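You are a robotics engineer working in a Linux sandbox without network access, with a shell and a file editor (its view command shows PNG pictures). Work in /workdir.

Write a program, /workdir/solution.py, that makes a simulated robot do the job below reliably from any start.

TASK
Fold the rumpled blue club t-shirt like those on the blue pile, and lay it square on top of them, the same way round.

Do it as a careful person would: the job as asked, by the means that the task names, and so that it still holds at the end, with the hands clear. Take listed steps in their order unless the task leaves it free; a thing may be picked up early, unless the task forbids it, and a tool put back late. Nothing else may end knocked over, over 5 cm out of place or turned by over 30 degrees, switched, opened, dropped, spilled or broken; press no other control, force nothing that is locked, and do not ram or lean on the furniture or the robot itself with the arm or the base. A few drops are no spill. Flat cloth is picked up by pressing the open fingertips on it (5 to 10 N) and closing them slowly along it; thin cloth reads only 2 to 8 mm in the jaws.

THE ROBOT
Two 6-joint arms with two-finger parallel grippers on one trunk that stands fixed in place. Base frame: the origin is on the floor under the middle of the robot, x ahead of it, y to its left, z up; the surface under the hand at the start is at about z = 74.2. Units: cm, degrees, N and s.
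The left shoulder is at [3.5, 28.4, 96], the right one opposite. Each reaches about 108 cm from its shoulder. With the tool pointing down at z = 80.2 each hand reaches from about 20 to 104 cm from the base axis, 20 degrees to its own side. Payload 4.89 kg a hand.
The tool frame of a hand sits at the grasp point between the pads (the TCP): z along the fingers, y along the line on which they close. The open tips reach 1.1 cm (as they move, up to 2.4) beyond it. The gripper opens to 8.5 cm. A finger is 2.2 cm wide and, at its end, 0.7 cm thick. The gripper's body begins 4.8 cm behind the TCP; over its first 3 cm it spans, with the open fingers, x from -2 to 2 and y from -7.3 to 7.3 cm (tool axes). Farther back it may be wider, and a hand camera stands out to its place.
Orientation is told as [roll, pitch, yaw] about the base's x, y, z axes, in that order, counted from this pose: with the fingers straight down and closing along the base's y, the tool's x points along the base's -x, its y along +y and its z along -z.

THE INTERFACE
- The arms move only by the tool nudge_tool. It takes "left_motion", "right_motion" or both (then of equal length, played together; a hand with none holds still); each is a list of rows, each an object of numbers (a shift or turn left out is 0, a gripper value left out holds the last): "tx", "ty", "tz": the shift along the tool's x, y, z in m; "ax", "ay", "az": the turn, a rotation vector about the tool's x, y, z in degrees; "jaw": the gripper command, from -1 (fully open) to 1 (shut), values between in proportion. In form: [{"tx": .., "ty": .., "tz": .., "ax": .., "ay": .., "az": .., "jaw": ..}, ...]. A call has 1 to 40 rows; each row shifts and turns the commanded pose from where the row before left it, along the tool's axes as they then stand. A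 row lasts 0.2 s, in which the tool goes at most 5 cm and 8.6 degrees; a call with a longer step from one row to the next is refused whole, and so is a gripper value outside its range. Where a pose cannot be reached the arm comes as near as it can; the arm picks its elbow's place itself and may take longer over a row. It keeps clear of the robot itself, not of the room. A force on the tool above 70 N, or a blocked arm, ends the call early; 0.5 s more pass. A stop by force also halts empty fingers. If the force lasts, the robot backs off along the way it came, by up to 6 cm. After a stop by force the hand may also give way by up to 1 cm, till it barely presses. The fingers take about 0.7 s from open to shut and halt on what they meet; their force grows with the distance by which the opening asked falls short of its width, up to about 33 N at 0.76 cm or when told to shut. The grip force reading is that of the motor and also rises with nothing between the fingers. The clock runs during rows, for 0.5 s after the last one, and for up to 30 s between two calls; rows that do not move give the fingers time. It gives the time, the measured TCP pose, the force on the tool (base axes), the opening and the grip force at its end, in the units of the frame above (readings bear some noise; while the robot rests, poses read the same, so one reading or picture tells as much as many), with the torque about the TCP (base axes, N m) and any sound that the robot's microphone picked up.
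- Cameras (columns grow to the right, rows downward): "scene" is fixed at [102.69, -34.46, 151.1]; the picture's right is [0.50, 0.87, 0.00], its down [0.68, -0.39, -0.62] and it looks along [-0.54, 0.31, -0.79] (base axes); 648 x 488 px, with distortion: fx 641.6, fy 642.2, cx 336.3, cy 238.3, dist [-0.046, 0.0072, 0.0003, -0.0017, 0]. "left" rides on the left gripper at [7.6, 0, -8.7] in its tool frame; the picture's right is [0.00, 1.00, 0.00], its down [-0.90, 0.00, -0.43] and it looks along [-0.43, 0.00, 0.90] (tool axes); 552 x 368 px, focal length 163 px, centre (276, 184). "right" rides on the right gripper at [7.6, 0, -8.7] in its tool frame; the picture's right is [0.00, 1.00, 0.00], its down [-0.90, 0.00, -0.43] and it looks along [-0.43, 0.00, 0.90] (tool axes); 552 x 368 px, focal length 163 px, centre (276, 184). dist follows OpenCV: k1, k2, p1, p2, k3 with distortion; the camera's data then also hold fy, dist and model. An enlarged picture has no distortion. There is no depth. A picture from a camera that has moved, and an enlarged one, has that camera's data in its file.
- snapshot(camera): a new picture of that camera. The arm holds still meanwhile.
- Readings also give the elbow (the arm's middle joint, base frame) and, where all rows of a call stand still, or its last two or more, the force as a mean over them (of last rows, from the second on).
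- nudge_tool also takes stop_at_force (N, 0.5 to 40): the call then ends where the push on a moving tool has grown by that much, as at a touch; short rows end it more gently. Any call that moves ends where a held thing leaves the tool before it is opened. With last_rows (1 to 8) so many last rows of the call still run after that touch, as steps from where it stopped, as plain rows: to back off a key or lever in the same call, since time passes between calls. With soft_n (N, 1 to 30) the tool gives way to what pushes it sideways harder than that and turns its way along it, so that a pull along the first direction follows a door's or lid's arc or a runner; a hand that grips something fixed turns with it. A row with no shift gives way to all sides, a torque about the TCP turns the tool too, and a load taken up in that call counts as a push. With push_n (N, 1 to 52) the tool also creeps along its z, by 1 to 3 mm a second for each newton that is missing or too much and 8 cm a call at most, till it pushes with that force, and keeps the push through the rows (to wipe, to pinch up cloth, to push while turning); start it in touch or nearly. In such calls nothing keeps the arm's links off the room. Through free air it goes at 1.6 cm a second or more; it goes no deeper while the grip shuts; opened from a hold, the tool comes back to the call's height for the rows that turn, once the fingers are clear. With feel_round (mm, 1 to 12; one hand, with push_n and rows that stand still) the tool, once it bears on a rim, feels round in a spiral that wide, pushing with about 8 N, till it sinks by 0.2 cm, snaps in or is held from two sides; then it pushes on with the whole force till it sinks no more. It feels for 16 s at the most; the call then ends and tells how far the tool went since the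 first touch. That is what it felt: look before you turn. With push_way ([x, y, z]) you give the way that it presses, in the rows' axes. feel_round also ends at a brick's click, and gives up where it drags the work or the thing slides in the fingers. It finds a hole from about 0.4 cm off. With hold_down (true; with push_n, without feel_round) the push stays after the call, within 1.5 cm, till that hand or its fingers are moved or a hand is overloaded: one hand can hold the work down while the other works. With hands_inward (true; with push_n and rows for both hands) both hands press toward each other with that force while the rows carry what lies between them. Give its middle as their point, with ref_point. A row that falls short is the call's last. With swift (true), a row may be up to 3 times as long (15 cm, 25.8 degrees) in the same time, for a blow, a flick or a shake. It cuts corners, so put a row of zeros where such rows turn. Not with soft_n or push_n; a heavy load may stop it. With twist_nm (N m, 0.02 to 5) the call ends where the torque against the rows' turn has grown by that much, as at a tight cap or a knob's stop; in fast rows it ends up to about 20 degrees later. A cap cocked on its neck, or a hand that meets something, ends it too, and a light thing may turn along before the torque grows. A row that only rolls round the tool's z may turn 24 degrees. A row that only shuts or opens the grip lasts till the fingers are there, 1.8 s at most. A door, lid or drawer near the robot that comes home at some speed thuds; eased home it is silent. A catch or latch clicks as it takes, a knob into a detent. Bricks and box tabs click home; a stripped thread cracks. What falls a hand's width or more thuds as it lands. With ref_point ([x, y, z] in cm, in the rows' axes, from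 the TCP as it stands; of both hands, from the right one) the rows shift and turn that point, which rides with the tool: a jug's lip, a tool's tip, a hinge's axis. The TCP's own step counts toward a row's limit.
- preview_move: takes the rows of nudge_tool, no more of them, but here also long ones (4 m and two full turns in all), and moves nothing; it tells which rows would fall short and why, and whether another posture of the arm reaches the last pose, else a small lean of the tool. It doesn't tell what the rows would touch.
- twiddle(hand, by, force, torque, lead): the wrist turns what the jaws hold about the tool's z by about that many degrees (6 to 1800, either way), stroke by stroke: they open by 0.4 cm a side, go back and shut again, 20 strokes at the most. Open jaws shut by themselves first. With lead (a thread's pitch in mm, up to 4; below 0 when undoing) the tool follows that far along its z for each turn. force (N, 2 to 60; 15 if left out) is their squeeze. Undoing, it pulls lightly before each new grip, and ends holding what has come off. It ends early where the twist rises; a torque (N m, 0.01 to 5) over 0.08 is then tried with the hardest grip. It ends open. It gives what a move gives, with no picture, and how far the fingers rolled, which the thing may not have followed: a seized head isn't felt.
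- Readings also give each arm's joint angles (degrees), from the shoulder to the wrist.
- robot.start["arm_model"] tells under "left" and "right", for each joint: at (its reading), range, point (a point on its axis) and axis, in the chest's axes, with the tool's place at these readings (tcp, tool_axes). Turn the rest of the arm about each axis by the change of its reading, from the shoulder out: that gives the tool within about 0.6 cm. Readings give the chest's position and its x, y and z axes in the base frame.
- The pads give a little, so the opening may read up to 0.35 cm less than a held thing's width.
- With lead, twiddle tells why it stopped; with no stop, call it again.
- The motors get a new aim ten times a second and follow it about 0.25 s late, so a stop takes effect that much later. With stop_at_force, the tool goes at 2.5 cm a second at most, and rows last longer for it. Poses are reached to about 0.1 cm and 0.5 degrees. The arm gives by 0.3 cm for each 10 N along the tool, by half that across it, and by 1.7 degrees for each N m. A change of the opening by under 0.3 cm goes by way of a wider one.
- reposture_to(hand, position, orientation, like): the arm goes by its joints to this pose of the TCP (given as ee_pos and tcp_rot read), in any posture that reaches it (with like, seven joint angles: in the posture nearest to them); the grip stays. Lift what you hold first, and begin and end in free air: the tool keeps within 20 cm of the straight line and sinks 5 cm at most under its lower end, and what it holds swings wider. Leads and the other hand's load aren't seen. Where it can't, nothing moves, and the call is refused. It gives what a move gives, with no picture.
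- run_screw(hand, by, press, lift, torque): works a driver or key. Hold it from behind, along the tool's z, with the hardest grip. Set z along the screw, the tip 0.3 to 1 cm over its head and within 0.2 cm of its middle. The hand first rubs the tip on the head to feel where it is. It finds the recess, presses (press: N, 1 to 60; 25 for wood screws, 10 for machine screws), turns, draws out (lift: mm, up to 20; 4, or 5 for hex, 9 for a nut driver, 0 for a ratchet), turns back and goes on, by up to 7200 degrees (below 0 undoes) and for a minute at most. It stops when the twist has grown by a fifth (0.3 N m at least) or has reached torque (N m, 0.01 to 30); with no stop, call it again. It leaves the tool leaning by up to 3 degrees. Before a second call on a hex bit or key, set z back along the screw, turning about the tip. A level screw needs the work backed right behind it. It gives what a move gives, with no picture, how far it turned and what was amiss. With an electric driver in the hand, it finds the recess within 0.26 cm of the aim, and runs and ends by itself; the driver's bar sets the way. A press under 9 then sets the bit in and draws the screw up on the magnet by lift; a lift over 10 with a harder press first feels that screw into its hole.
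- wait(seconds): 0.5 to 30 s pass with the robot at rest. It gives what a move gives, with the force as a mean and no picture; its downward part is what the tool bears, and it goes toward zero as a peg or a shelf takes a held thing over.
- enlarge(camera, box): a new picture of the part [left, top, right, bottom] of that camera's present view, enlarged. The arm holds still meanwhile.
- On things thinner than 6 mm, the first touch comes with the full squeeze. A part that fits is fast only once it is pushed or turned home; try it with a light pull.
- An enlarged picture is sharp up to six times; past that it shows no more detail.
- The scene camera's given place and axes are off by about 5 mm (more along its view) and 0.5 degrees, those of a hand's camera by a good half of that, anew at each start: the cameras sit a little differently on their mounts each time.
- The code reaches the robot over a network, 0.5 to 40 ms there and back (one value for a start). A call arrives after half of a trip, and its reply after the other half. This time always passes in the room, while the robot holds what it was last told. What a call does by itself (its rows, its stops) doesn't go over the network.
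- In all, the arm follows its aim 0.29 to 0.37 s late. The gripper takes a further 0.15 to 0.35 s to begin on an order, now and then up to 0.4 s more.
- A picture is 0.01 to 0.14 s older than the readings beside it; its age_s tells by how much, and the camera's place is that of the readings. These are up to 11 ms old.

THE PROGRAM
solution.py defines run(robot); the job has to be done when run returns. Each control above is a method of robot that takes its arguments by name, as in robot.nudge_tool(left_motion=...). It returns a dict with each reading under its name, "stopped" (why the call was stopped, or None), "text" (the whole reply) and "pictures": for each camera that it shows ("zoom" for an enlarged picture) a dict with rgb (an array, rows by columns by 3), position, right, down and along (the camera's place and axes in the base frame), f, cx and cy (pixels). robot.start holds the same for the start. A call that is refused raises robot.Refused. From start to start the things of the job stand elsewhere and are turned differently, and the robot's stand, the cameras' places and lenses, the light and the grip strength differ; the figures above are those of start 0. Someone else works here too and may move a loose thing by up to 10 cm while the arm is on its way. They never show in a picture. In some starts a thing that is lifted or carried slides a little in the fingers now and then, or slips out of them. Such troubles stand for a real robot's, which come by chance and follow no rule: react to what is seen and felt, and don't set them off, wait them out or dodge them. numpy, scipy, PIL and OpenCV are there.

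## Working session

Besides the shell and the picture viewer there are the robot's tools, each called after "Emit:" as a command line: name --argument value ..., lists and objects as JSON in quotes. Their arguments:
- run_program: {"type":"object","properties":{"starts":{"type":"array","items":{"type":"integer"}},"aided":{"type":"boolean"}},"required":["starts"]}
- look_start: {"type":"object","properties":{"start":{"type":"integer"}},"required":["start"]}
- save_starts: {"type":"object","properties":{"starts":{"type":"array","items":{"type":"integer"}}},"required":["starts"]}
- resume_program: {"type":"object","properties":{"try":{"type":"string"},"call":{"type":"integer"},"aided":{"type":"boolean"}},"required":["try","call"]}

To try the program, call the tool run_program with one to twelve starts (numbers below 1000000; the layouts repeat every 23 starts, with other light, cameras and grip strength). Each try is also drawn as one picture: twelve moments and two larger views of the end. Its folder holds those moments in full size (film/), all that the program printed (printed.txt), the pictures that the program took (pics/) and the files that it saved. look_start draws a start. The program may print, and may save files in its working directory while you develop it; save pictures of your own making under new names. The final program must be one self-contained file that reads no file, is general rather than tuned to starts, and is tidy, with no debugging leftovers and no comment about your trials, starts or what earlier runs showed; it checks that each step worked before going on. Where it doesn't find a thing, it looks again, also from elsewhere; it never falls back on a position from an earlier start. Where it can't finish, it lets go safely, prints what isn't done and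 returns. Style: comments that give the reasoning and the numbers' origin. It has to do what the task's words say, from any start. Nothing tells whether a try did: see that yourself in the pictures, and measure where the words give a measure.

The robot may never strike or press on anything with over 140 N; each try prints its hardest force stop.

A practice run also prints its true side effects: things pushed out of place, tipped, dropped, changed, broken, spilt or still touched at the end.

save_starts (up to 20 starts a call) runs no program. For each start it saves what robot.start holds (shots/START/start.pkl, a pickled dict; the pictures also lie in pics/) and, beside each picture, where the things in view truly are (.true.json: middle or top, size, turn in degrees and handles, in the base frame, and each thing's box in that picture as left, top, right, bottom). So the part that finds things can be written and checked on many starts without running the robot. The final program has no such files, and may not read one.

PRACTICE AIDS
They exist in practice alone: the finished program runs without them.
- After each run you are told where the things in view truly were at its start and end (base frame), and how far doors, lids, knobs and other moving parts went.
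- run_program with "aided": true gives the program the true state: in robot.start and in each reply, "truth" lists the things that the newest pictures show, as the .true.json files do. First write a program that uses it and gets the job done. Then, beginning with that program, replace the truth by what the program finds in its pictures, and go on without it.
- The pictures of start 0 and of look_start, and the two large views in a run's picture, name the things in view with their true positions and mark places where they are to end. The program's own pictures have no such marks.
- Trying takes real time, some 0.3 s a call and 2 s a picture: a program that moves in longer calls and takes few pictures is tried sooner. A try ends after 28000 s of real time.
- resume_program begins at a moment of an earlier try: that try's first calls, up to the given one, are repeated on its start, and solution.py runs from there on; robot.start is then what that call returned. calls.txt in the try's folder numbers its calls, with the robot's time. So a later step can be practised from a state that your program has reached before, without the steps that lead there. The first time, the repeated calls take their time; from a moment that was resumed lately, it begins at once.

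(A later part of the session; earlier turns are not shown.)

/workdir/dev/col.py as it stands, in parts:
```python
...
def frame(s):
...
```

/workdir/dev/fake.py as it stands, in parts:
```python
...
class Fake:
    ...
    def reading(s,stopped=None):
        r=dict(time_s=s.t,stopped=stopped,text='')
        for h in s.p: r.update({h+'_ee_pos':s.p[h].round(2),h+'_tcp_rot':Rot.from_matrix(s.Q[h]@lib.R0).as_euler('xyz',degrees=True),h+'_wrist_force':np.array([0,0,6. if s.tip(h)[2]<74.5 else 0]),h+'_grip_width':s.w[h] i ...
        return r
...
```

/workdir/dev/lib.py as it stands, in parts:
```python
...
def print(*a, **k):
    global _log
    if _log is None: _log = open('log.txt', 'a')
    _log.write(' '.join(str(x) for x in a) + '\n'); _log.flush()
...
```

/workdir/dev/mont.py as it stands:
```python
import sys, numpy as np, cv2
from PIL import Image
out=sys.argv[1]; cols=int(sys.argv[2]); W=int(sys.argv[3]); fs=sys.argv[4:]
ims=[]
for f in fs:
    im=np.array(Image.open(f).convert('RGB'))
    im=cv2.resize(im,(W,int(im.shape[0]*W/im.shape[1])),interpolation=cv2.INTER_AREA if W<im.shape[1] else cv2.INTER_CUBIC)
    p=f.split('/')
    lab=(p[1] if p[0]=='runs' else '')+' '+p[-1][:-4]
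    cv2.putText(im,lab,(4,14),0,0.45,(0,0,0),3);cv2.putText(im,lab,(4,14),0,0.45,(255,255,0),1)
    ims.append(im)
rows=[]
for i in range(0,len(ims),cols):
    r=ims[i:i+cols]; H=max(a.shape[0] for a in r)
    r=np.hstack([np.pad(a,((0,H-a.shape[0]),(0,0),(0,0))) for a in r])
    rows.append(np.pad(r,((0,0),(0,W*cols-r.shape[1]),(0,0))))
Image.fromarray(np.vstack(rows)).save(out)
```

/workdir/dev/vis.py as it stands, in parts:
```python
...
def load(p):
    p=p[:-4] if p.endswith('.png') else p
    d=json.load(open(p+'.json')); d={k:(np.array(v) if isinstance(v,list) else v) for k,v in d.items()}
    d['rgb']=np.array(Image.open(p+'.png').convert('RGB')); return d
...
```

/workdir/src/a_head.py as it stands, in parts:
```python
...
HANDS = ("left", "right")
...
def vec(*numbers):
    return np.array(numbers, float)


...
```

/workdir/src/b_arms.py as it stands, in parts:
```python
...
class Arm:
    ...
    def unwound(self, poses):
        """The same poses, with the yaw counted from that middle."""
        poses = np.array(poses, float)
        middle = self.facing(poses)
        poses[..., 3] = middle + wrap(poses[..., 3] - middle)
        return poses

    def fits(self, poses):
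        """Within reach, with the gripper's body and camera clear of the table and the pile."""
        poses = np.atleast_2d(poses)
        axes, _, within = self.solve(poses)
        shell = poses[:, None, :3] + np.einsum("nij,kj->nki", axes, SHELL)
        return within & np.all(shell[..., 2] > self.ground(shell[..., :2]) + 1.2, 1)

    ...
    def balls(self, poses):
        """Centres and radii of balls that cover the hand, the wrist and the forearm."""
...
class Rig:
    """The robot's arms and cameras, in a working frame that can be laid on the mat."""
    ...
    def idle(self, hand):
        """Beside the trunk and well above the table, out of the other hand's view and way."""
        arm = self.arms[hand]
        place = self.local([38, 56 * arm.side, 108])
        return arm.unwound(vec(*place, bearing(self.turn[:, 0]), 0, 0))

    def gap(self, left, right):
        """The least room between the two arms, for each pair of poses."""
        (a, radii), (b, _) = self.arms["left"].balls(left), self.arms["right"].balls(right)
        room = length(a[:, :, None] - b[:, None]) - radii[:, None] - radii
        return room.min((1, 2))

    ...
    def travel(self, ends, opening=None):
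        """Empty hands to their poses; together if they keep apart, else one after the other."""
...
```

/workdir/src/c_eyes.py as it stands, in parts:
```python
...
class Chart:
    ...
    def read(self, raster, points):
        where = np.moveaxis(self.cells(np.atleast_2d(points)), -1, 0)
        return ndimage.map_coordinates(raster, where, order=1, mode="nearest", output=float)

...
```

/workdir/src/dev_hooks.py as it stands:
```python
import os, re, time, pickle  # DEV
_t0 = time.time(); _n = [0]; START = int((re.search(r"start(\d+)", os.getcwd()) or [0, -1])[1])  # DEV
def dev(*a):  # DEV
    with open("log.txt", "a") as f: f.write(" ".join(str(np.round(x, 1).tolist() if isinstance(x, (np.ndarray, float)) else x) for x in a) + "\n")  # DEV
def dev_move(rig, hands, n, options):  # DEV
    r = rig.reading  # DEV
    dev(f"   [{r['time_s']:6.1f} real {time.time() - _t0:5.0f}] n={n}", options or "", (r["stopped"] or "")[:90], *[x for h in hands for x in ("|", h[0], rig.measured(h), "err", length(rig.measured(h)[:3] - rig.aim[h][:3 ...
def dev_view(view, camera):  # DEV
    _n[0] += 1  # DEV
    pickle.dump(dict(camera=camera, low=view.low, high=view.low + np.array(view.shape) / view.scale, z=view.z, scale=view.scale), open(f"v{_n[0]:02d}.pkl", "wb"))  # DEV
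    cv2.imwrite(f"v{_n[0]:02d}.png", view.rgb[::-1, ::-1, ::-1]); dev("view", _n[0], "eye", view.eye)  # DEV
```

View /workdir/runs/009_start7/film.png

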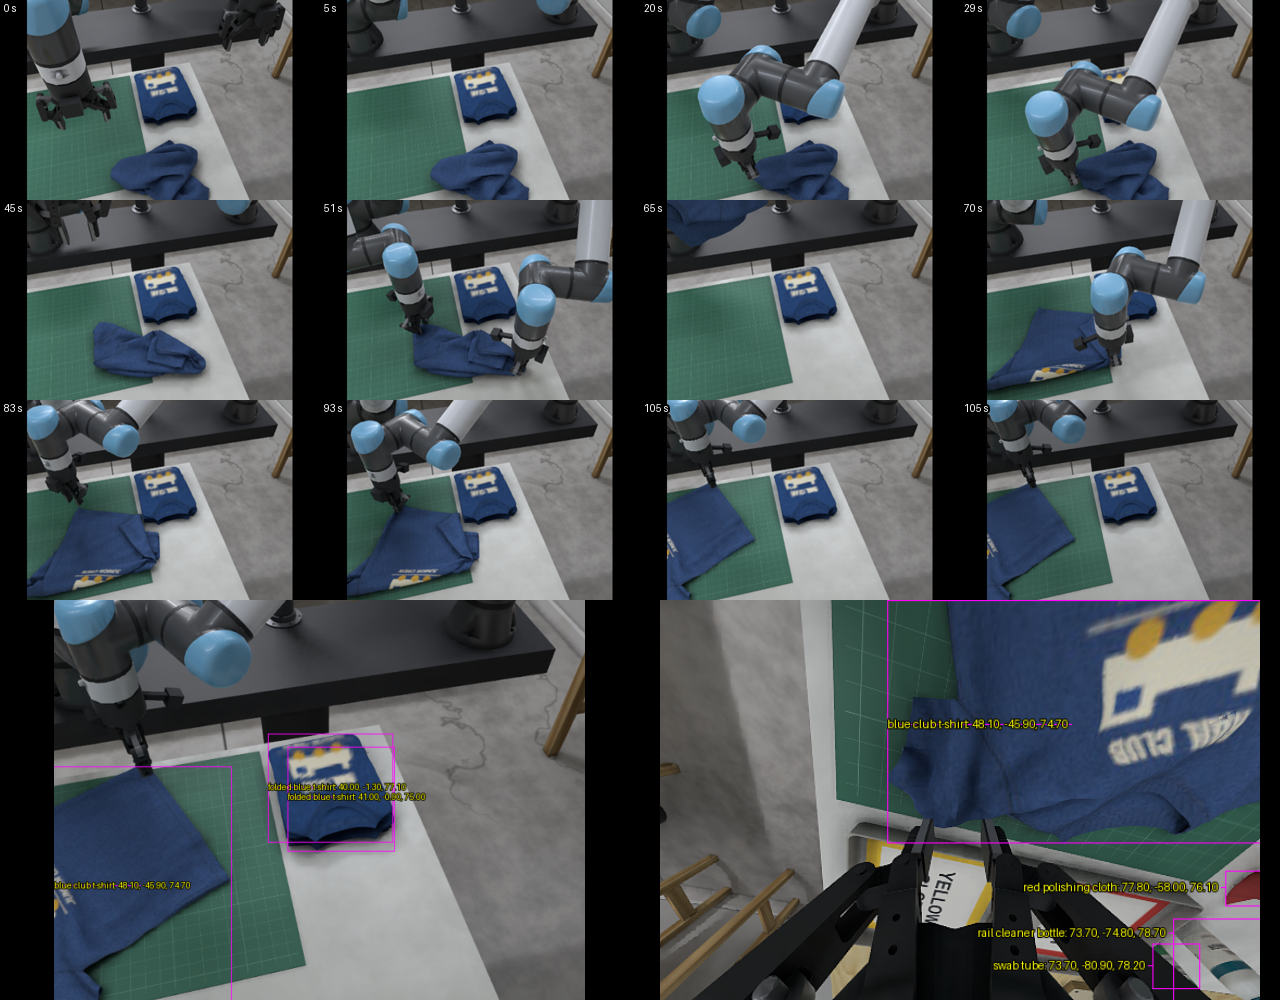

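```bash
cd /workdir && grep -B8 'MISHAP' runs/009_start12/log.txt | cut -c1-260; grep -B6 'MISHAP' runs/009_start19/log.txt | cut -c1-260; python3 dev/mont.py dev/m.png 4 440 runs/009_start12/s06.png runs/009_start12/s08.png runs/009_start19/s06.png runs/009_start19/s07.png runs/009_start18/s0[679].png runs/009_start18/s11.png runs/009_start7/s0[67].png runs/009_start23/s0[67].png; python3 - <<'E'
import pickle,numpy as np
np.set_printoptions(precision=1,suppress=True)
s=pickle.load(open('/workdir/shots/0/start.pkl','rb'))
print(s.keys())
for h in ('left','right'):
    print(h, s['arm_model'][h])
E
cat dev/off.py dev/fake.py
```

```text
   [  51.7 real   226] n=4   | l [45.8, 10.9, 74.8, 41.1, -0.1, 0.0] err 0.2 F [-0.4, -0.9, 0.7] w3.04 g0.1 | r [18.6, -12.3, 74.8, 41.1, 0.1, -0.0] err 0.2 F [0.6, 0.0, 0.3] w3.04 g0.1
   [  58.2 real   345] n=5 {'push_n': 7.0}  | l [46.0, 11.0, 74.4, 40.6, 0.1, 0.1] err 0.5 F [-1.5, 0.9, 7.6] w0.45 g9.8 | r [18.7, -12.5, 74.5, 40.6, 0.1, -0.2] err 0.4 F [0.7, -1.3, 6.9] w0.41 g14.5
   [  59.3 real   366] n=2   | l [45.9, 11.2, 76.3, 40.6, 0.1, 0.2] err 0.4 F [-0.1, -0.2, -0.1] w0.34 g7.6 | r [18.4, -12.3, 76.4, 40.6, -0.2, -0.1] err 0.4 F [0.8, -0.2, -0.5] w0.41 g13.2
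   [  63.2 real   431] n=16   | l [6.0, 1.7, 120.2, 79.9, 0.3, -0.2] err 0.2 F [0.1, -0.6, 0.8] w0.34 g7.3 | r [-0.0, -34.2, 120.1, 80.1, 0.2, 0.1] err 0.3 F [-0.2, -0.1, -0.2] w0.41 g13.2
   [  66.2 real   468] n=2 {'stop_at_force': 3} stopped in row 2 (right hand): the force on the tool changed by as much as was asked; the  | l [7.0, 6.4, 120.1, 80.4, -0.1, 0.2] err 3.5 F [-0.9, 0.4, -0.2] w0.19 g0.0 | r [-0.7, -39.1, 120.3, 80.2, -0.2, -0.1] 
   [  67.7 real   488] n=1   | l [6.8, 6.0, 120.1, 80.4, -0.1, 0.2] err 0.1 F [0.2, -0.8, 1.3] w0.02 g33.1 | r [-0.7, -38.5, 120.0, 80.2, 0.2, 0.1] err 0.1 F [-0.5, -0.6, -1.3] w0.41 g13.5
span 45.1
   [  71.4 real   536] n=15   | l [43.8, 1.0, 75.6, 79.9, -0.0, -0.2] err 0.5 F [0.2, 0.2, 0.0] w0.02 g33.4 | r [35.3, -42.8, 75.3, 79.5, 17.1, -11.3] err 0.5 F [-0.7, -1.0, 1.7] w0.35 g13.0
MISHAP nothing in the left hand
view 6 eye [46.5, 11.1, 108.4]
STATE 6 A372 P0
tip left [46.9, -2.1, 74.2, -72.1, 0.0, -0.0] -19.7
   [  21.7 real    15] n=13   | l [46.9, -2.0, 81.3, -72.1, 0.2, 0.3] err 0.2 F [-0.2, 0.4, -0.1] w3.5 g0.1 | r [-44.4, -29.6, 108.0, -44.7, 0.1, 0.2] err 0.1 F [0.4, -0.2, -0.5] w3.48 g0.1
   [  23.2 real    21] n=4   | l [46.6, -2.1, 74.3, -76.0, -0.1, 0.1] err 0.3 F [-0.7, -0.1, 0.4] w3.5 g0.0
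   [  26.3 real    47] n=8   | l [47.0, -2.1, 76.5, -72.1, 0.0, 0.0] err 0.1 F [-1.1, -0.5, -0.3] w0.0 g19.2
MISHAP nothing in the left hand
dict_keys(['stopped', 'text', 'time_s', 'left_ee_pos', 'left_tcp_rot', 'left_wrist_force', 'left_wrist_torque', 'left_grip_width', 'left_grasp_force', 'left_joint angles', 'left_elbow', 'right_ee_pos', 'right_tcp_rot', 'right_wrist_force', 'right_wrist_torque', 'right_grip_width', 'right_grasp_force', 'right_joint angles', 'right_elbow', 'chest position', 'chest axes', 'pictures', 'arm_model'])
left {'at': [10.25, 25.34, 0.0, 79.66, 105.01, 89.99, 10.27], 'range': [[-170.0, 170.0], [-95.0, 112.0], [0.0, 0.0], [2.0, 164.0], [-66.0, 273.0], [-170.0, 170.0], [-175.0, 175.0]], 'point': [[6.0, 42.0, 0.0], [3.55, 28.42, 0.0], [3.55, 28.42, 0.0], [23.77, 38.08, 38.41], [61.03, 31.34, 28.26], [58.78, 18.84, 28.26], [68.62, 17.06, 18.26]], 'axis': [[0.0, 0.0, -1.0], [0.1779, 0.984, 0.0], [0.0, 0.0, 0.0], [0.1779, 0.984, 0.0], [-0.1779, -0.984, 0.0], [0.984, -0.1779, 0.0001], [-0.0001, 0.0003, 1.0]], 'slides': [False, False, False, False, False, False, False], 'tcp': [68.62, 17.06, 4.06], 'tool_axes': [[-1.0, -0.0003, -0.0001], [-0.0003, 1.0, -0.0003], [0.0001, -0.0003, -1.0]]}
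right {'at': [-6.75, 4.33, 0.0, 99.37, 103.7, 90.01, -6.76], 'range': [[-170.0, 170.0], [-95.0, 112.0], [0.0, 0.0], [2.0, 164.0], [-66.0, 273.0], [-170.0, 170.0], [-175.0, 175.0]], 'point': [[6.0, -42.0, 0.0], [7.62, -28.3, 0.0], [7.62, -28.3, 0.0], [9.27, -41.68, 42.38], [47.09, -46.16, 33.1], [48.58, -33.54, 33.1], [58.51, -34.72, 23.1]], 'axis': [[0.0, 0.0, 1.0], [0.1175, 0.9931, 0.0], [0.0, 0.0, 0.0], [0.1175, 0.9931, 0.0], [-0.1175, -0.9931, 0.0], [-0.9931, 0.1175, -0.0001], [0.0001, -0.0001, -1.0]], 'slides': [False, False, False, False, False, False, False], 'tcp': [58.51, -34.72, 8.89], 'tool_axes': [[-1.0, -0.0003, -0.0001], [-0.0003, 1.0, -0.0001], [0.0001, -0.0001, -1.0]]}
import sys, os, glob, pickle, re, json, numpy as np, cv2
sys.path.insert(0,'/workdir'); os.chdir('/workdir')
import solution as S
from PIL import Image
S.dev=lambda *a: None
def view(f, **k):
    d=pickle.load(open(f,'rb')); d.update(k); return S.View(d['camera'], d['low'], d['high'], d['z'], d['scale'])
def px(v,p): c=v.cells(np.atleast_2d(p)); return np.int32(np.round(np.c_[v.shape[1]-1-c[:,1], v.shape[0]-1-c[:,0]]))
def img(v): return np.ascontiguousarray(v.rgb[::-1,::-1])
def sheet(ims, cols, out='dev/m.png', W=None):
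    if W: ims=[cv2.resize(a,(W,int(a.shape[0]*W/a.shape[1])),interpolation=cv2.INTER_AREA) for a in ims]
    H=max(a.shape[0] for a in ims); W=max(a.shape[1] for a in ims)
    ims=[np.pad(a,((0,H-a.shape[0]+2),(0,W-a.shape[1]+2),(0,0))) for a in ims]
    while len(ims)%cols: ims.append(ims[0]*0)
    Image.fromarray(np.vstack([np.hstack(ims[i:i+cols]) for i in range(0,len(ims),cols)])).save(out)
def label(im,t,row=0):
    cv2.putText(im,t,(3,13+14*row),0,0.42,(0,0,0),3);cv2.putText(im,t,(3,13+14*row),0,0.42,(255,255,255),1)
def draw_fold(im, v, f):
    E=S.PATTERN.edge; top=(f.beyond(E)>0)==f.flap_on_top
    for q,t in zip(px(v,f.where(E)),top): cv2.circle(im,tuple(q),1,(255,255,0) if t else (255,60,60),-1)
    for p,c in (((S.NECK,0),(255,0,255)),((S.HEM,S.FLANK),(0,255,255)),((S.HEM,-S.FLANK),(0,255,255))): cv2.circle(im,tuple(px(v,f.where(np.array(p,float)))[0]),4,c,1)
# offline stand-in: kinematics + ideal cloth.  python3 dev/fake.py starts...
import sys, os, pickle, shutil, importlib.util, traceback, time, json, numpy as np, cv2
os.chdir('/workdir'); sys.path.insert(0,'/workdir/dev')
from scipy.spatial.transform import Rotation as Rot
import lib, col
HALF=np.array([(20.5,0),(20.9,3),(22,5.3),(18.2,12.3),(12.5,23),(3.8,19.2),(4.6,15.5),(-22,15.5)]); POLY=np.vstack([HALF,HALF[::-1]*[1,-1]])
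g=np.stack(np.meshgrid(np.arange(-22,22,.2),np.arange(-23,23,.2)),-1).reshape(-1,2)
P=g[np.array([cv2.pointPolygonTest(np.float32(POLY),tuple(p),False)>0 for p in g])]
INK=((abs(P[:,1])<5.6)&(P[:,0]>.2)&(P[:,0]<8.2))|((abs(P[:,1])<4)&(P[:,0]>11.3)&(P[:,0]<12.5))
ac=lambda v:np.array([-v[1],v[0]]); un=lambda v:v/np.linalg.norm(v)
class Fake:
    class Refused(Exception): pass
    def __init__(s,n):
        s.start=pickle.load(open(f'/workdir/shots/{n%23}/start.pkl','rb')); os.chdir('/workdir'); s.O,s.R,h=col.frame(n%23); s.rng=np.random.default_rng(n)
        s.p={h:np.array(s.start[h+'_ee_pos']) for h in ('left','right')}; s.Q={h:lib.rot(s.start[h+'_tcp_rot']) for h in s.p}
        s.w={h:8.5 for h in s.p}; s.held={}; s.t=0; s.notes=[]; s.trace=[]
        c=np.array(h['centre'][:2]); a=[(22,5.3),(22,-5.3),(12.5,23),(12.5,-23)][n//23%4]
        s.cone(np.array(a),c+s.R@[10,8],un(s.R@[10,8.]),.5); s.mingap=99
    def cone(s,a,end,way,k=1):
        d=P-a; r=np.linalg.norm(d,axis=1); an=np.arctan2(d[:,1],d[:,0])-np.arctan2(*-a[::-1])
        s.W=end-k*.95*(r-1.5)[:,None]*way+((1.5+r*.19)*np.sin(5*an))[:,None]*ac(way); s.L=r/60; s.F=np.zeros(len(P),bool)
    def tip(s,h): return s.p[h]+2.4*s.Q[h][:,2]
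    def reading(s,stopped=None):
        r=dict(time_s=s.t,stopped=stopped,text='')
        for h in s.p: r.update({h+'_ee_pos':s.p[h].round(2),h+'_tcp_rot':Rot.from_matrix(s.Q[h]@lib.R0).as_euler('xyz',degrees=True),h+'_wrist_force':np.array([0,0,6. if s.tip(h)[2]<74.5 else 0]),h+'_grip_width':s.w[h] if s.w[h]>0 else .4*(h in s.held),h+'_grasp_force':0})
        return r
    def note(s,t):
        if t not in s.notes: s.notes.append(t)
    def nudge_tool(s,left_motion=None,right_motion=None,stop_at_force=None,**k):
        M={h:m for h,m in (('left',left_motion),('right',right_motion)) if m}; assert len({len(m) for m in M.values()})==1 and all(len(m)<=40 for m in M.values())
        for i in range(len(list(M.values())[0])):
            s.t+=.2; opened=[]
            for h,m in M.items():
                r=m[i]; t=np.array([r[k] for k in ('tx','ty','tz')])*100; a=np.array([r[k] for k in ('ax','ay','az')])
                assert np.linalg.norm(t)<=5 and np.linalg.norm(a)<=8.6,(t,a)
                p=s.p[h]+s.Q[h]@t; Q=s.Q[h]@Rot.from_rotvec(a,degrees=True).as_matrix(); q=lib.ik(h,p,Q)
                if q is None or q[6]>81.5 or q[6]<16 or abs(q[5])>175 or not 12<q[4]<168 or not -95<q[1]<112 or not -66<(q[3]+66)%360-66<273: s.note(f'IK {h} t{s.t:.0f} {None if q is None else q.round()}')
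                s.p[h],s.Q[h]=p,Q
                if 'jaw' in r:
                    w=(1-r['jaw'])*4.25
                    if w<.01 and s.w[h]>=.01:
                        d=np.linalg.norm(s.W-s.tip(h)[:2],axis=1); n=np.flatnonzero(d<1.2)
                        if len(n): n=n[s.L[n]>s.L[n].max()-.2]; j=n[np.argmin(d[n])]; s.held[h]=(P[j],s.F[j],s.tip(h)); s.trace=[]
                    if w>1 and h in s.held: opened.append(h)
                    s.w[h]=w if w>=.01 else 0
            if s.held: s.trace.append(np.mean([s.tip(h) for h in s.held],0))
            if opened: s.drop()
            import solution as S
            rig=S._rig; rig_r=rig.reading; rig.reading=s.reading(); s.mingap=min(s.mingap,rig.gap(*[rig.measured(h) for h in s.p])[0]); rig.reading=rig_r
            if stop_at_force and len(s.held)==2:
                D=np.linalg.norm(s.held['left'][0]-s.held['right'][0]); v=s.tip('left')-s.tip('right'); e=np.linalg.norm(v)-D-.5
                if e>0: s.p['left']-=un(v)*e/2; s.p['right']+=un(v)*e/2; s.t+=.5; return s.reading('force')
        s.t+=.5; return s.reading()
    def drop(s):
        T=np.array(s.trace); way=un(T[-1,:2]-T[max(0,len(T)-5),:2]+1e-6); H=s.held; s.held={}
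        if len(H)==1:
            (a,f,p0),=H.values()
            if T[-1,2]>78.5:
                d=(P[:,0]-a[0]); s.W=T[-1,:2]-(abs(d)-1)[:,None]*way-np.clip(P[:,1],-9.3,9.3)[:,None]*ac(way); s.L=(d>0)*1.; s.F=d>0; s.note(f'STACK {a.round(1)} {f}'); return
            return s.cone(a,T[-1,:2],way)
        (a,f,pa),(b,_,pb)=H['left'],H['right']; l,r=s.tip('left')[:2],s.tip('right')[:2]; e=un(l-r); n=ac(e)*np.sign(ac(e)@way)
        if T[:,2].max()<74.2+22:
            e0=un((pa-pb)[:2]); n0=ac(e0)*np.sign(ac(e0)@way); d=s.W-(pa+pb)[:2]/2; t=d@n0; s.L=np.where(t>0,-s.L-1,s.L+1); s.F=s.F^(t>0)
            s.W=(l+r)/2+(d@e0)[:,None]*e-(abs(t)-.8)[:,None]*n; return
        e0=un(a-b); d=P-(a+b)/2; t=d@ac(e0); s.W=(l+r)/2+(d@e0)[:,None]*e-abs(t)[:,None]*n
        s.F=(t>0)==(ac(e)@-n>0); s.L=(s.F==f)*1.
    def snapshot(s,camera): return {}
    def enlarge(s,camera,box):
        assert 0<=box[0]<box[2]<=552 and 0<=box[1]<box[3]<=368,box
        c=lib.hand_cam(s.p[camera],s.Q[camera]); k=min(552/(box[2]-box[0]),368/(box[3]-box[1])); c.update(f=c['f']*k,cx=276-((box[0]+box[2])/2-276)*k,cy=184-((box[1]+box[3])/2-184)*k)
        X,Y=np.meshgrid((np.arange(552)+.5-c['cx'])/c['f'],(np.arange(368)+.5-c['cy'])/c['f']); ray=c['along']+X[...,None]*c['right']+Y[...,None]*c['down']
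        hit=lambda z:((c['position']+ray*((z-c['position'][2])/np.minimum(ray[...,2:],-1e-3)))[...,:2]-s.O)@s.R
        u,v=np.moveaxis(hit(74.2),-1,0); im=np.full((368,552,3),90,np.uint8); im[(u>-2.5)&(v<24.6)]=200; im[(u>0)&(u<42.6)&(v<0)&(v>-55.7)]=(70,120,108)
        def paint(W,L,F,ink,z):
            tex=np.zeros((600,700,3),np.uint8); o=np.argsort(L); ij=np.clip(np.int32((W[o]+[20,80])*5),0,[598,698]); lay=np.full((600,700),-9.,np.float32)
            for lv in np.unique(np.round(L)):
                m=np.round(L[o])==lv; a=np.zeros((600,700),np.uint8); a[ij[m,0],ij[m,1]]=1; a=cv2.morphologyEx(a,cv2.MORPH_CLOSE,np.ones((5,5))); tex[cv2.dilate(a,np.ones((3,3)))>0]=(25,35,60); tex[a>0]=(50,72,120)
                m&=(F&ink)[o]; a=a*0; a[ij[m,0],ij[m,1]]=1; tex[cv2.morphologyEx(a,cv2.MORPH_CLOSE,np.ones((3,3)))>0]=210
            q=np.float32((hit(z)+[20,80])*5-.5); t=cv2.remap(tex,q[...,1],q[...,0],cv2.INTER_NEAREST); im[t.any(-1)]=t[t.any(-1)]
        top=any(n.startswith('STACK') for n in s.notes)
        if not top: paint((s.W-s.O)@s.R,s.L,s.F,INK,74.6)
        m=(abs(P[:,1])<9.4)&(P[:,0]>-.9); paint(P[m]+[2.45,10.1],np.zeros(m.sum()),np.ones(m.sum(),bool),INK[m],77.8)
        if top: paint((s.W-s.O)@s.R,s.L,s.F,INK,79.5)
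        c['rgb']=im; return dict(pictures=dict(zoom=c))
if __name__=='__main__':
  for n in map(int,sys.argv[1:]):
    f=Fake(n); d=f'/workdir/runs/fake_start{n}'; shutil.rmtree(d,ignore_errors=True); os.makedirs(d); os.chdir(d)
    sp=importlib.util.spec_from_file_location('solution','/workdir/solution.py'); S=importlib.util.module_from_spec(sp); sys.modules['solution']=S; sp.loader.exec_module(S)
    init=S.Rig.__init__
    def hook(self,r): init(self,r); S._rig=self
    S.Rig.__init__=hook; t=time.time()
    try: S.run(f)
    except Exception: traceback.print_exc()
    steps=[l.split(None,1)[1].strip()[:30] for l in open('log.txt') if l.startswith(('STEP','MISHAP'))]
    print(n,f'{f.t:.0f}s cpu{time.time()-t:.0f} gap{f.mingap:.0f}',' '.join(steps),f.notes[:4],flush=True)
```

View /workdir/dev/m.png

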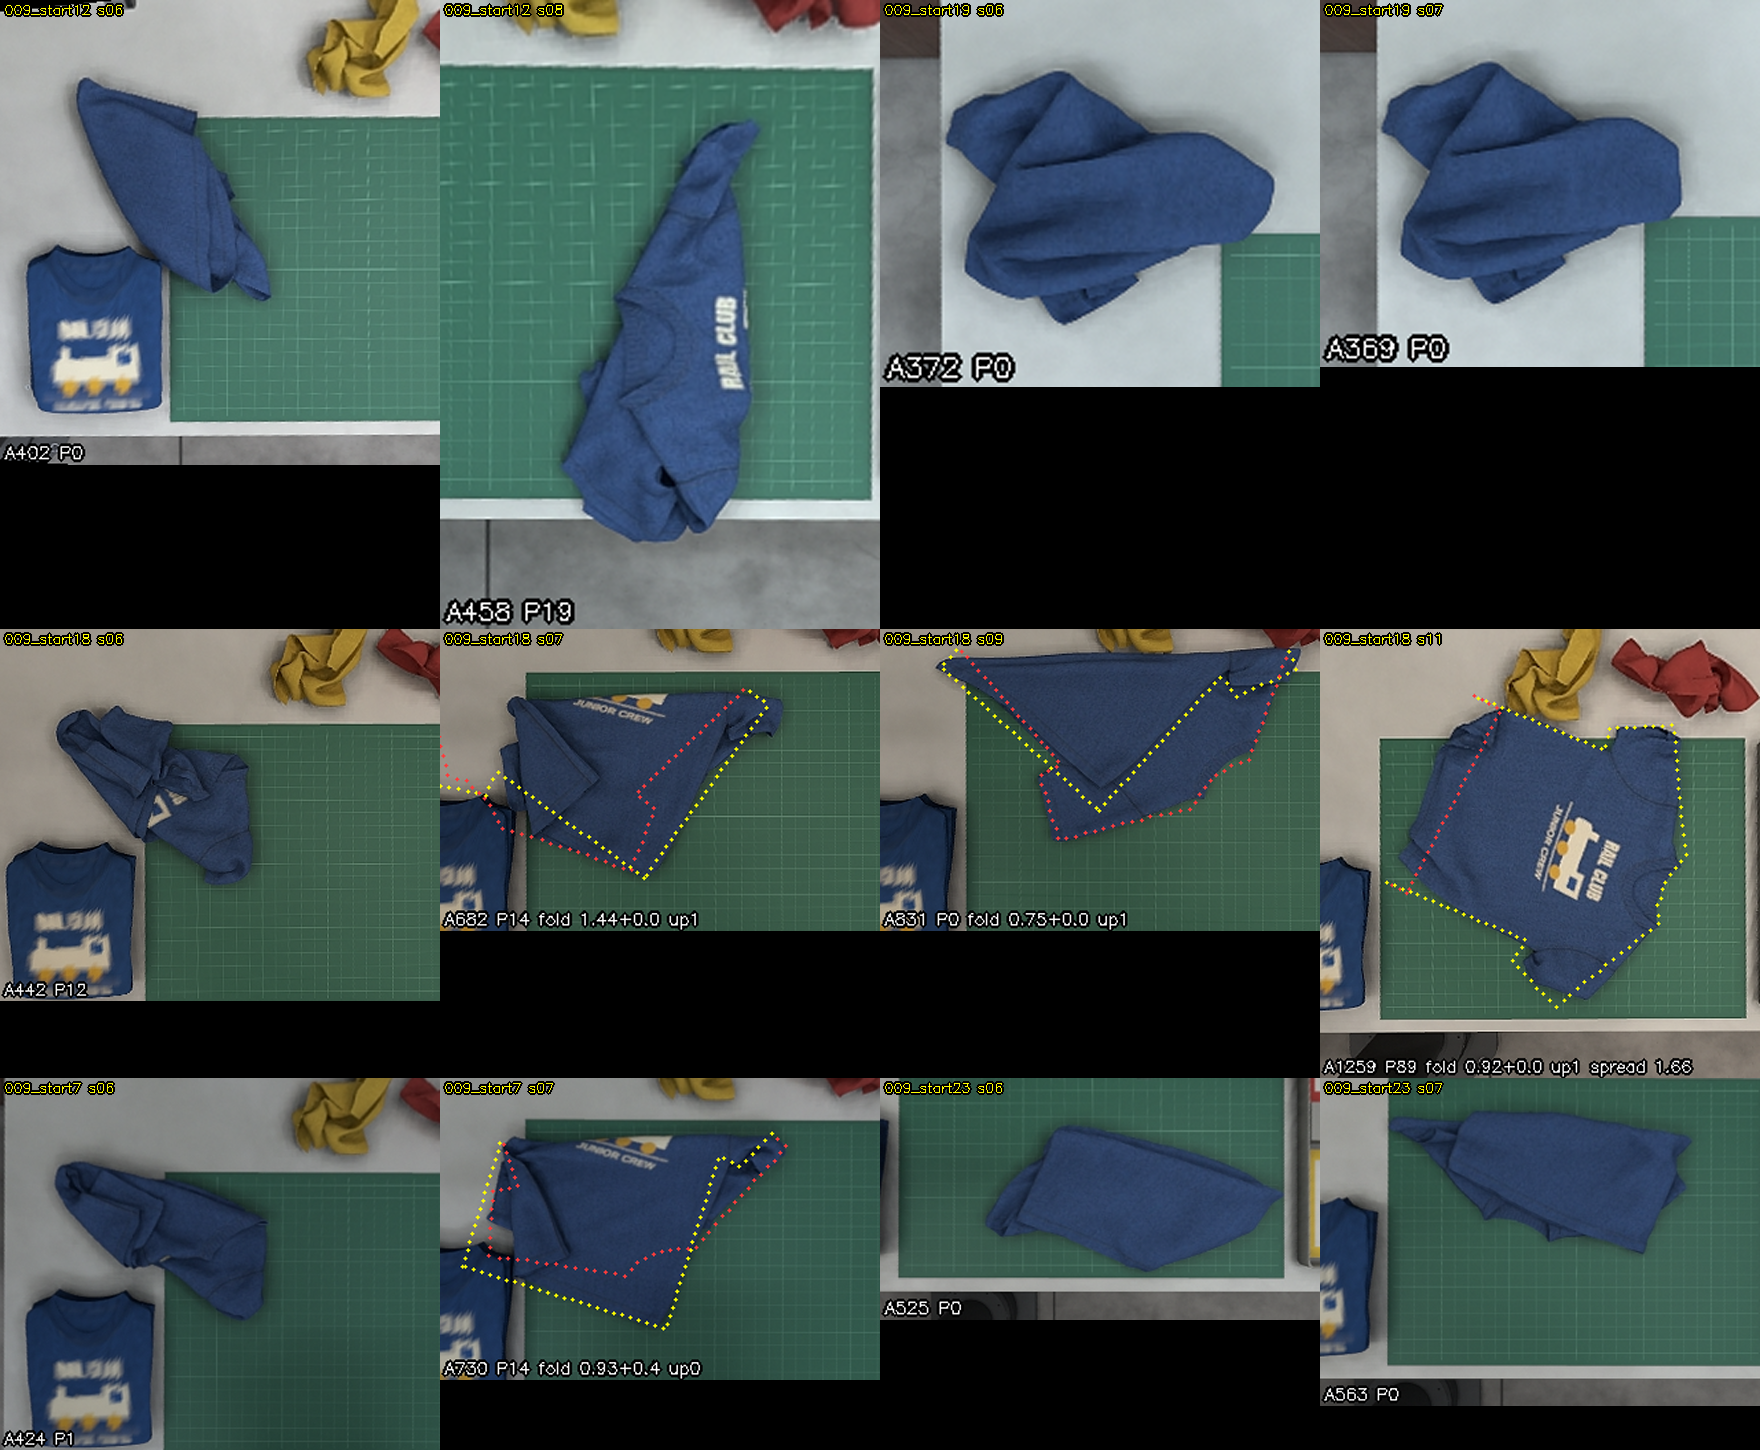

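```bash
cd /workdir && for s in 0 18 3 12 7 10 1 19 11 23 5 14; do echo "== $s mode $((s%3)): $(python3 - <<E
import re
prev={};out=[]
L=open('runs/009_start$s/log.txt').read().split('\n')
for i,l in enumerate(L):
    if not l.startswith('   ['): continue
    for h,z,w,g in re.findall(r'\| (l|r) \[[^,]+, [^,]+, ([^,]+),.*?w([\d.]+) g([\d.]+)',l):
        if 75.9<float(z)<78 and float(w)<1.2 and prev.get(h,0)<75.6: out.append(f'{h}{w}/{float(g):.0f}')
        prev[h]=float(z)
print(' '.join(out))
E
)"; done; python3 - <<'E'
import pickle,numpy as np,sys
sys.path.insert(0,'/workdir/dev')
import os; os.chdir('/workdir')
import col
np.set_printoptions(precision=1,suppress=True)
for n in range(23):
    O,R,h=col.frame(n)
    print(n,'origin',O,'ang',round(np.degrees(np.arctan2(R[1,0],R[0,0]))),'Lroot',(np.array([6,42])-O)@R,'Rroot',(np.array([6,-42])-O)@R,'heap',(np.array(h['centre'][:2])-O)@R)
E
```

```text
== 0 mode 0: r0.23/33 l0.36/33 r0.38/33 r0.37/33 l0.38/9 l0.31/7 r0.28/7 l0.32/8 r0.41/8 l0.44/8 r0.31/4 r0.35/33 l0.43/8 r0.45/33
== 18 mode 0: l0.32/24 l0.4/26 r0.41/26 r0.5/26 l0.33/11 r0.61/10 l0.31/10 r0.27/3 l0.38/26 r0.41/26
== 3 mode 0: l0.37/5 l0.4/25 r0.36/25 l0.39/7 r0.23/2 l0.26/25 r0.2/25 l0.35/7 r0.36/25 l0.18/25 r0.32/24 l0.41/25 r0.65/7 l0.22/24 r0.28/20 l0.39/8 r0.41/7
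== 12 mode 0: l0.23/5 l0.34/8 r0.41/13 r0.41/11 l0.27/40 r0.36/40 l0.3/8 r0.22/41 l0.22/41 r0.19/41 l0.2/12 r0.34/5 r0.32/11
== 7 mode 1: l0.36/14 l0.45/41 r0.48/41 l0.33/41 r0.39/40
== 10 mode 1: r0.32/33 l0.32/11 r0.44/40 l0.25/40 r0.31/40 l0.34/40 r0.16/36 l0.35/40 r0.36/10 r0.21/38 l0.4/40 r0.53/4 l0.2/40 r0.24/39 l0.44/4 r0.33/39
== 1 mode 1: l0.19/40 l0.41/39 r0.32/39 r0.45/5 l0.48/6 r0.32/40 l0.23/40 r0.38/40 l0.22/40 r0.31/40 l0.21/40 r0.19/27 l0.24/40 r0.32/17 r0.24/40
== 19 mode 1: l0.0/19 l0.45/2 l0.5/4 r0.25/23 l0.38/23 r0.43/6 l0.33/23 r0.27/2 l0.32/18 r0.22/23 l0.31/2 r0.25/23 l0.33/23 r0.25/22 r0.3/10
== 11 mode 2: l0.35/22 l0.48/21 r0.61/7 l0.35/5 r0.37/22 l0.35/21 r0.36/3 l0.36/3 r0.2/7 r0.39/6 l0.39/22 r0.32/22 l0.24/9 r0.23/22 l0.3/22 r0.27/21
== 23 mode 2: r0.34/39 l0.28/16 r0.48/40 r0.32/40 l0.33/14 l0.36/40 r0.34/40
== 5 mode 2: l0.43/14 l0.42/44 r0.29/44 r0.32/44 l0.65/25 r0.3/44 r0.33/44 l0.27/44 r0.4/12 l0.37/43 r0.36/10 l0.2/44 r0.22/44 l0.22/44 r0.4/44
== 14 mode 2: l0.27/34 l0.39/10 r0.26/43 l0.36/43 r0.37/14 l0.3/5 r0.33/14 l0.29/43 r0.33/43 l0.29/42 r0.21/36 l0.19/32 r0.38/11 r0.21/43
0 origin [ 37.  -21.3] ang 0 Lroot [-31.   63.3] Rroot [-31.  -20.7] heap [41.2 11.7]
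1 origin [ 48.3 -17.2] ang 45 Lroot [11.9 71.8] Rroot [-47.5  12.4] heap [38.5  7.2]
2 origin [ 42.  -36.3] ang 0 Lroot [-36.   78.3] Rroot [-36.   -5.7] heap [40.6 14.1]
3 origin [ 51.8 -13.7] ang 45 Lroot [ 7.  71.8] Rroot [-52.4  12.4] heap [43.1  4.6]
4 origin [ 37.  -41.3] ang 0 Lroot [-31.   83.3] Rroot [-31.   -0.7] heap [40.9  6.3]
5 origin [ 55.4 -10.1] ang 45 Lroot [ 1.9 71.8] Rroot [-57.5  12.4] heap [42.4 10.8]
6 origin [ 37.  -36.4] ang 0 Lroot [-31.   78.4] Rroot [-31.   -5.6] heap [44.2  5.5]
7 origin [ 27.  -11.4] ang 0 Lroot [-21.   53.4] Rroot [-21.  -30.6] heap [40.7  3. ]
8 origin [ 51.8 -13.7] ang 45 Lroot [ 7.  71.8] Rroot [-52.4  12.4] heap [42.  12.4]
9 origin [58.9 -6.6] ang 45 Lroot [-3.1 71.8] Rroot [-62.4  12.4] heap [41.6  6.4]
10 origin [32.  -6.4] ang 0 Lroot [-26.   48.4] Rroot [-26.  -35.6] heap [42.1  3.6]
11 origin [32.  -6.4] ang 0 Lroot [-26.   48.4] Rroot [-26.  -35.6] heap [43.2  5.3]
12 origin [ 48.3 -17.2] ang 45 Lroot [11.9 71.8] Rroot [-47.5  12.4] heap [39.8  3.8]
13 origin [37.   8.7] ang 0 Lroot [-31.   33.3] Rroot [-31.  -50.7] heap [39.8  5.3]
14 origin [51.8 -6.6] ang 45 Lroot [ 2.  66.8] Rroot [-57.4   7.4] heap [43.8 10.5]
15 origin [58.9 -6.6] ang 45 Lroot [-3.1 71.8] Rroot [-62.4  12.4] heap [43.8  3.9]
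16 origin [ 27.  -11.4] ang 0 Lroot [-21.   53.4] Rroot [-21.  -30.6] heap [43.5 12.9]
17 origin [58.9 -6.6] ang 45 Lroot [-3.1 71.8] Rroot [-62.4  12.4] heap [44.7  9.1]
18 origin [ 27.  -11.4] ang 0 Lroot [-21.   53.4] Rroot [-21.  -30.6] heap [43.8  6.3]
19 origin [48.3 -3.1] ang 45 Lroot [ 2.  61.9] Rroot [-57.4   2.5] heap [45.5 10.9]
20 origin [ 51.8 -13.7] ang 45 Lroot [ 7.  71.8] Rroot [-52.4  12.4] heap [42.3 11.4]
21 origin [ 55.4 -10.1] ang 45 Lroot [ 1.9 71.8] Rroot [-57.5  12.4] heap [41.   8.4]
22 origin [ 37.  -41.3] ang 0 Lroot [-31.   83.3] Rroot [-31.   -0.7] heap [41.6  4.6]
```

```bash
cd /workdir && python3 - <<'E'
import re
for s in (0,3,12,10,19,11):
    print('==',s)
    seq={'l':[],'r':[]}
    for l in open(f'runs/009_start{s}/log.txt'):
        if not l.startswith('   ['): continue
        for h,z,w,g in re.findall(r'\| (l|r) \[[^,]+, [^,]+, ([^,]+),.*?w([\d.]+) g([\d.]+)',l):
            if float(w)<1.2: seq[h].append(f'{w}/{float(g):.0f}')
            elif seq[h]:
                if min(float(x.split('/')[1]) for x in seq[h][-3:])<18: print(h,' '.join(seq[h]))
                seq[h]=[]
E
```

```text
== 0
l 0.44/9 0.38/9 0.38/9 0.38/9 0.38/9 0.38/9
l 0.35/8 0.31/7 0.3/6 0.33/6 0.29/6
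r 0.28/8 0.28/7 0.28/8 0.28/8 0.28/8
l 0.32/9 0.32/8 0.32/7 0.28/7 0.28/7 0.22/6
r 0.45/9 0.41/8 0.37/7 0.37/7 0.37/7 0.37/7
l 0.48/9 0.44/8 0.43/6 0.37/6 0.37/7 0.37/6
r 0.31/5 0.31/4 0.31/4 0.31/4 0.31/4 0.31/5
l 0.43/9 0.43/8 0.36/8 0.36/8 0.36/8 0.36/8
== 3
l 0.42/7 0.37/5 0.32/5 0.32/4
l 0.39/7 0.39/7 0.39/7 0.39/7 0.39/8 0.39/8
r 0.23/4 0.23/2 0.23/3 0.23/3 0.23/3 0.23/3
l 0.4/8 0.35/7 0.35/7 0.35/7 0.35/7 0.35/7
r 0.55/3 0.32/24 0.32/25
r 0.65/6 0.65/7 0.61/5 0.61/6 0.61/6 0.44/24
l 0.43/8 0.39/8 0.39/8 0.39/8 0.39/8 0.39/7
r 0.44/8 0.41/7 0.41/7 0.41/7 0.41/7 0.41/6
== 12
l 0.23/5 0.23/5 0.23/5 0.23/5
l 0.45/10 0.34/8 0.34/7 0.19/0 0.02/33 0.02/33
r 0.41/14 0.41/13 0.41/13 0.41/14 0.41/14 0.35/13
r 0.41/11 0.41/11 0.41/10 0.41/10
l 0.3/9 0.3/8 0.3/8 0.3/9 0.3/8 0.3/9
r 0.31/5 0.19/41 0.19/41
l 0.2/13 0.2/12 0.2/13
r 0.38/6 0.34/5 0.34/5
r 0.4/15 0.32/11 0.29/11 0.29/10
== 10
l 0.32/11 0.32/11 0.32/11 0.32/12 0.32/12
r 0.36/10 0.36/10 0.36/10 0.36/11 0.36/10
r 0.53/4 0.53/4 0.53/4 0.4/40 0.4/39
== 19
l 0.45/2 0.25/23 0.25/23
l 0.5/4 0.5/3 0.5/4 0.5/3 0.5/4
r 0.43/6 0.43/5 0.43/6 0.43/6 0.43/6
r 0.27/2 0.27/2
r 0.3/10 0.3/10 0.3/10
== 11
r 0.61/7 0.61/6 0.61/6 0.61/6 0.61/7
l 0.35/5 0.35/5 0.35/5 0.35/5
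r 0.2/7 0.2/7 0.2/7 0.2/7
r 0.39/6 0.39/6 0.39/6
l 0.24/9 0.24/8 0.24/9 0.24/9 0.24/9
```

```bash
cd /workdir && cat dev/build.py dev/ed.py && cat > dev/x_gap.py <<'E'
def run(robot):
    rig = Rig(robot); rng = np.random.default_rng(START)
    out = []
    for k in range(14):
        for _ in range(200):
            p = {}
            for h, side in zip(HANDS, (1, -1)):
                p[h] = rig.arms[h].unwound(vec(rng.uniform(28, 70), side * rng.uniform(-30, 45), rng.uniform(92, 120), rng.uniform(-180, 180), *rng.uniform(-25, 25, 2)))
            if all(rig.arms[h].fits(p[h])[0] for h in HANDS) and p["left"][1] > p["right"][1] + 35 and rig.gap(p["left"], p["right"])[0] > 18: break
        try:
            rig.travel({h: rig.idle(h) for h in HANDS}, 0.5); rig.travel(p)
        except Mishap as m:
            print("mishap", m, rig.reading["text"][:200]); continue
        for j in range(10):
            h = HANDS[j % 2]; o = HANDS[1 - j % 2]
            c, _ = rig.arms[o].balls(rig.aim[o])
            tgt = c[0][rng.integers(c.shape[1])] + vec(0, 0, -rng.uniform(0, 25))
            if j >= 6: tgt = rig.arms[o].root + vec(18, 0, rng.uniform(-10, 20))
            end = rig.aim[h].copy(); d = tgt - end[:3]; end[:3] = tgt
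            first = rig.aim[h].copy()
            rows = rig.rows(h, first, end, 40, None)
            try:
                r = robot.preview_move(**{h + "_motion": rows})
            except robot.Refused as e:
                print("refused", e); continue
            out.append(dict(h=h, poses=np.linspace(first, end, 41), other=rig.aim[o].copy(), r={k: v for k, v in r.items() if k != "pictures"}, roots={x: rig.arms[x].root for x in HANDS}))
            if k < 2: print(h, r["text"][:500])
    pickle.dump(out, open("gap.pkl", "wb"))
E
python3 dev/build.py dev/x_gap.py
```

```text
# build.py [main.py] [clean] : joins src/*.py into solution.py
import sys, glob, re
main = sys.argv[1] if len(sys.argv) > 1 else 'src/z_job.py'
clean = 'clean' in sys.argv
parts = [f for f in sorted(glob.glob('/workdir/src/[a-y]_*.py'))]
if not clean: parts.insert(1, '/workdir/src/dev_hooks.py')
text = '\n\n'.join(open(f).read().rstrip('\n') + '\n' for f in parts + ['/workdir/' + main])
if clean: text = re.sub(r'\n{4,}', '\n\n\n', ''.join(l for l in text.splitlines(True) if not l.rstrip().endswith('# DEV')))
open('/workdir/solution.py', 'w').write(text)
print(len(text.splitlines()), 'lines')
def sub(f, old, new, n=1):
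    p='/workdir/src/'+f; s=open(p).read(); assert s.count(old)>=1, (f, old); assert n==0 or s.count(old)==n, (f, s.count(old), old); open(p,'w').write(s.replace(old,new))
def between(f, a, b, new):
    p='/workdir/src/'+f; s=open(p).read(); i=s.index(a); j=s.index(b,i+1) if b else len(s); open(p,'w').write(s[:i]+new+s[j:])
1190 lines
```

Emit:
run_program --starts '[0,13]' --aided true

```text
start 0: the program ran to its end; ended at 120 s after 168 calls; force stops 0; side effects: none; picture: runs/010_start0/film.png
truly, at the start (base frame, cm): blue club t-shirt middle [78.2, -9.6, 76.2]; folded blue t-shirt middle [50.0, -11.2, 77.1], turned -89.0 degrees; folded blue t-shirt middle [51.0, -10.8, 75.0], turned -91.0 degrees; yellow polishing cloth middle [89.4, -48.6, 75.7]
truly, at the end (base frame, cm): blue club t-shirt middle [78.2, -9.6, 76.2]; folded blue t-shirt middle [50.0, -11.2, 77.1], turned -89.0 degrees; folded blue t-shirt middle [51.0, -10.8, 75.0], turned -91.0 degrees
 38, 39, 40 (row 26: the arm would meet the other arm; short by 0.8 cm and 0.0 degrees; no clear posture reaches the last pose from here)
left left hand would fall short: row 24, 25, 26, 27, 28, 29, 30, 31, 32, 33, 34, 35, 36, 37, 38, 39, 40 (row 24: the arm would meet the other arm; short by 1.1 cm and 0.0 degrees; no clear posture reaches the last pose from here)
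right right hand would fall short: row 28, 29, 30, 31, 32, 33, 34, 35, 36, 37, 38, 39, 40 (row 28: the arm would meet the other arm; short by 1.6 cm and 0.0 degrees; no clear posture reaches the last pose from here; it does with the tool turned by [10.0, -11.0, -2.0] degrees about the base axes)
left left hand would fall short: row 32, 33, 34, 35, 36, 37, 38, 39, 40 (row 32: joint 3 at its end (1 is at the shoulder); short by 0.5 cm and 0.0 degrees; no clear posture reaches the last pose from here)
right every row is in reach
left left hand would fall short: row 29, 30, 31, 32, 33, 34, 35, 36, 37, 38, 39, 40 (row 29: joint 6 at its end (1 is at the shoulder); short by 1.1 cm and 1.0 degrees; no clear posture reaches the last pose from here)
right right hand would fall short: row 38, 39, 40 (row 38: the arm would meet the other arm; short by 2.1 cm and 0.0 degrees; no clear posture reaches the last pose from here; it does with the tool turned by [29.0, 3.0, -6.0] degrees about the base axes)
left left hand would fall short: row 35, 36, 37, 38, 39, 40 (row 35: joint 3 at its end (1 is at the shoulder); short by 2.1 cm and 0.0 degrees; no clear posture reaches the last pose from here)
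right right hand would fall short: row 31, 32, 33, 34, 35, 36, 37, 38, 39, 40 (row 31: the arm would meet the other arm; short by 0.7 cm and 0.0 degrees; no clear posture reaches the last pose from here)
left left hand would fall short: row 35, 37, 39 (row 35: joint 6 at its end (1 is at the shoulder); short by 2.3 cm and 1.0 degrees; no clear posture reaches the last pose from here; it does with the tool turned by [-23.0, -16.0, 12.0] degrees about the base axes)
right every row is in reach
left left hand would fall short: row 35, 37, 39 (row 35: joint 6 at its end (1 is at the shoulder); short by 2.3 cm and 1.0 degrees; another posture of the arm reaches the last pose)
right right hand would fall short: row 39, 40 (row 39: the arm would meet the other arm; short by 2.3 cm and 0.0 degrees; no clear posture reaches the last pose from here; it does with the tool turned by [20.0, 22.0, 3.0] degrees about the base axes)

start 13: the program ran to its end; ended at 119 s after 168 calls; force stops 0; side effects: none; picture: runs/010_start13/film.png
truly, at the start (base frame, cm): blue club t-shirt middle [76.8, 14.0, 76.2]; folded blue t-shirt middle [50.0, 18.8, 77.1], turned -89.0 degrees; folded blue t-shirt middle [51.0, 19.2, 75.0], turned -91.0 degrees
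truly, at the end (base frame, cm): blue club t-shirt middle [76.8, 14.0, 76.2]; yellow polishing cloth middle [89.4, -18.6, 75.7]
t the base axes)
right right hand would fall short: row 24, 25, 26, 27, 28, 29, 30, 31, 32, 33, 34, 35, 36, 37, 38, 39, 40 (row 24: the arm would meet the other arm; short by 1.1 cm and 0.0 degrees; no clear posture reaches the last pose from here)
left left hand would fall short: row 36, 37, 38, 39, 40 (row 36: the arm would meet the other arm; short by 2.4 cm and 0.0 degrees; another posture of the arm reaches the last pose)
right right hand would fall short: row 23, 24, 25, 26, 27, 28, 29, 30, 31, 32, 33, 34, 35, 36, 37, 38, 39, 40 (row 23: the arm would meet the other arm; short by 1.5 cm and 0.0 degrees; no clear posture reaches the last pose from here)
left left hand would fall short: row 35, 36, 37, 38, 39, 40 (row 35: joint 3 at its end (1 is at the shoulder); short by 1.2 cm and 0.0 degrees; no clear posture reaches the last pose from here)
right every row is in reach
left left hand would fall short: row 31, 32, 33, 34, 35, 36, 37, 38, 39, 40 (row 31: joint 3 at its end (1 is at the shoulder); short by 2.1 cm and 0.0 degrees; no clear posture reaches the last pose from here)
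right right hand would fall short: row 30, 31, 32, 33, 34, 35, 36, 37, 38, 39, 40 (row 30: the arm would meet the other arm; short by 2.2 cm and 0.0 degrees; no clear posture reaches the last pose from here)
left left hand would fall short: row 33, 34, 35, 36, 37, 38, 39, 40 (row 33: joint 3 at its end (1 is at the shoulder); short by 2.2 cm and 0.0 degrees; no clear posture reaches the last pose from here)
right right hand would fall short: row 32, 33, 34, 35, 36, 37, 38, 39, 40 (row 32: the arm would meet the other arm; short by 2.4 cm and 0.0 degrees; no clear posture reaches the last pose from here)
left every row is in reach
right right hand would fall short: row 38, 39, 40 (row 38: the arm would meet the other arm; short by 2.2 cm and 0.0 degrees; no clear posture reaches the last pose from here; it does with the tool turned by [1.0, 14.0, 5.0] degrees about the base axes)
left left hand would fall short: row 40 (row 40: joint 3 at its end (1 is at the shoulder); short by 2.0 cm and 0.0 degrees; no clear posture reaches the last pose from here; it does with the tool turned by [-18.0, -22.0, 10.0] degrees about the base axes)
right right hand would fall short: row 39, 40 (row 39: the arm would meet the other arm; short by 1.8 cm and 0.0 degrees; no clear posture reaches the last pose from here; it does with the tool turned by [1.0, 14.0, 5.0] degrees about the base axes)
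```

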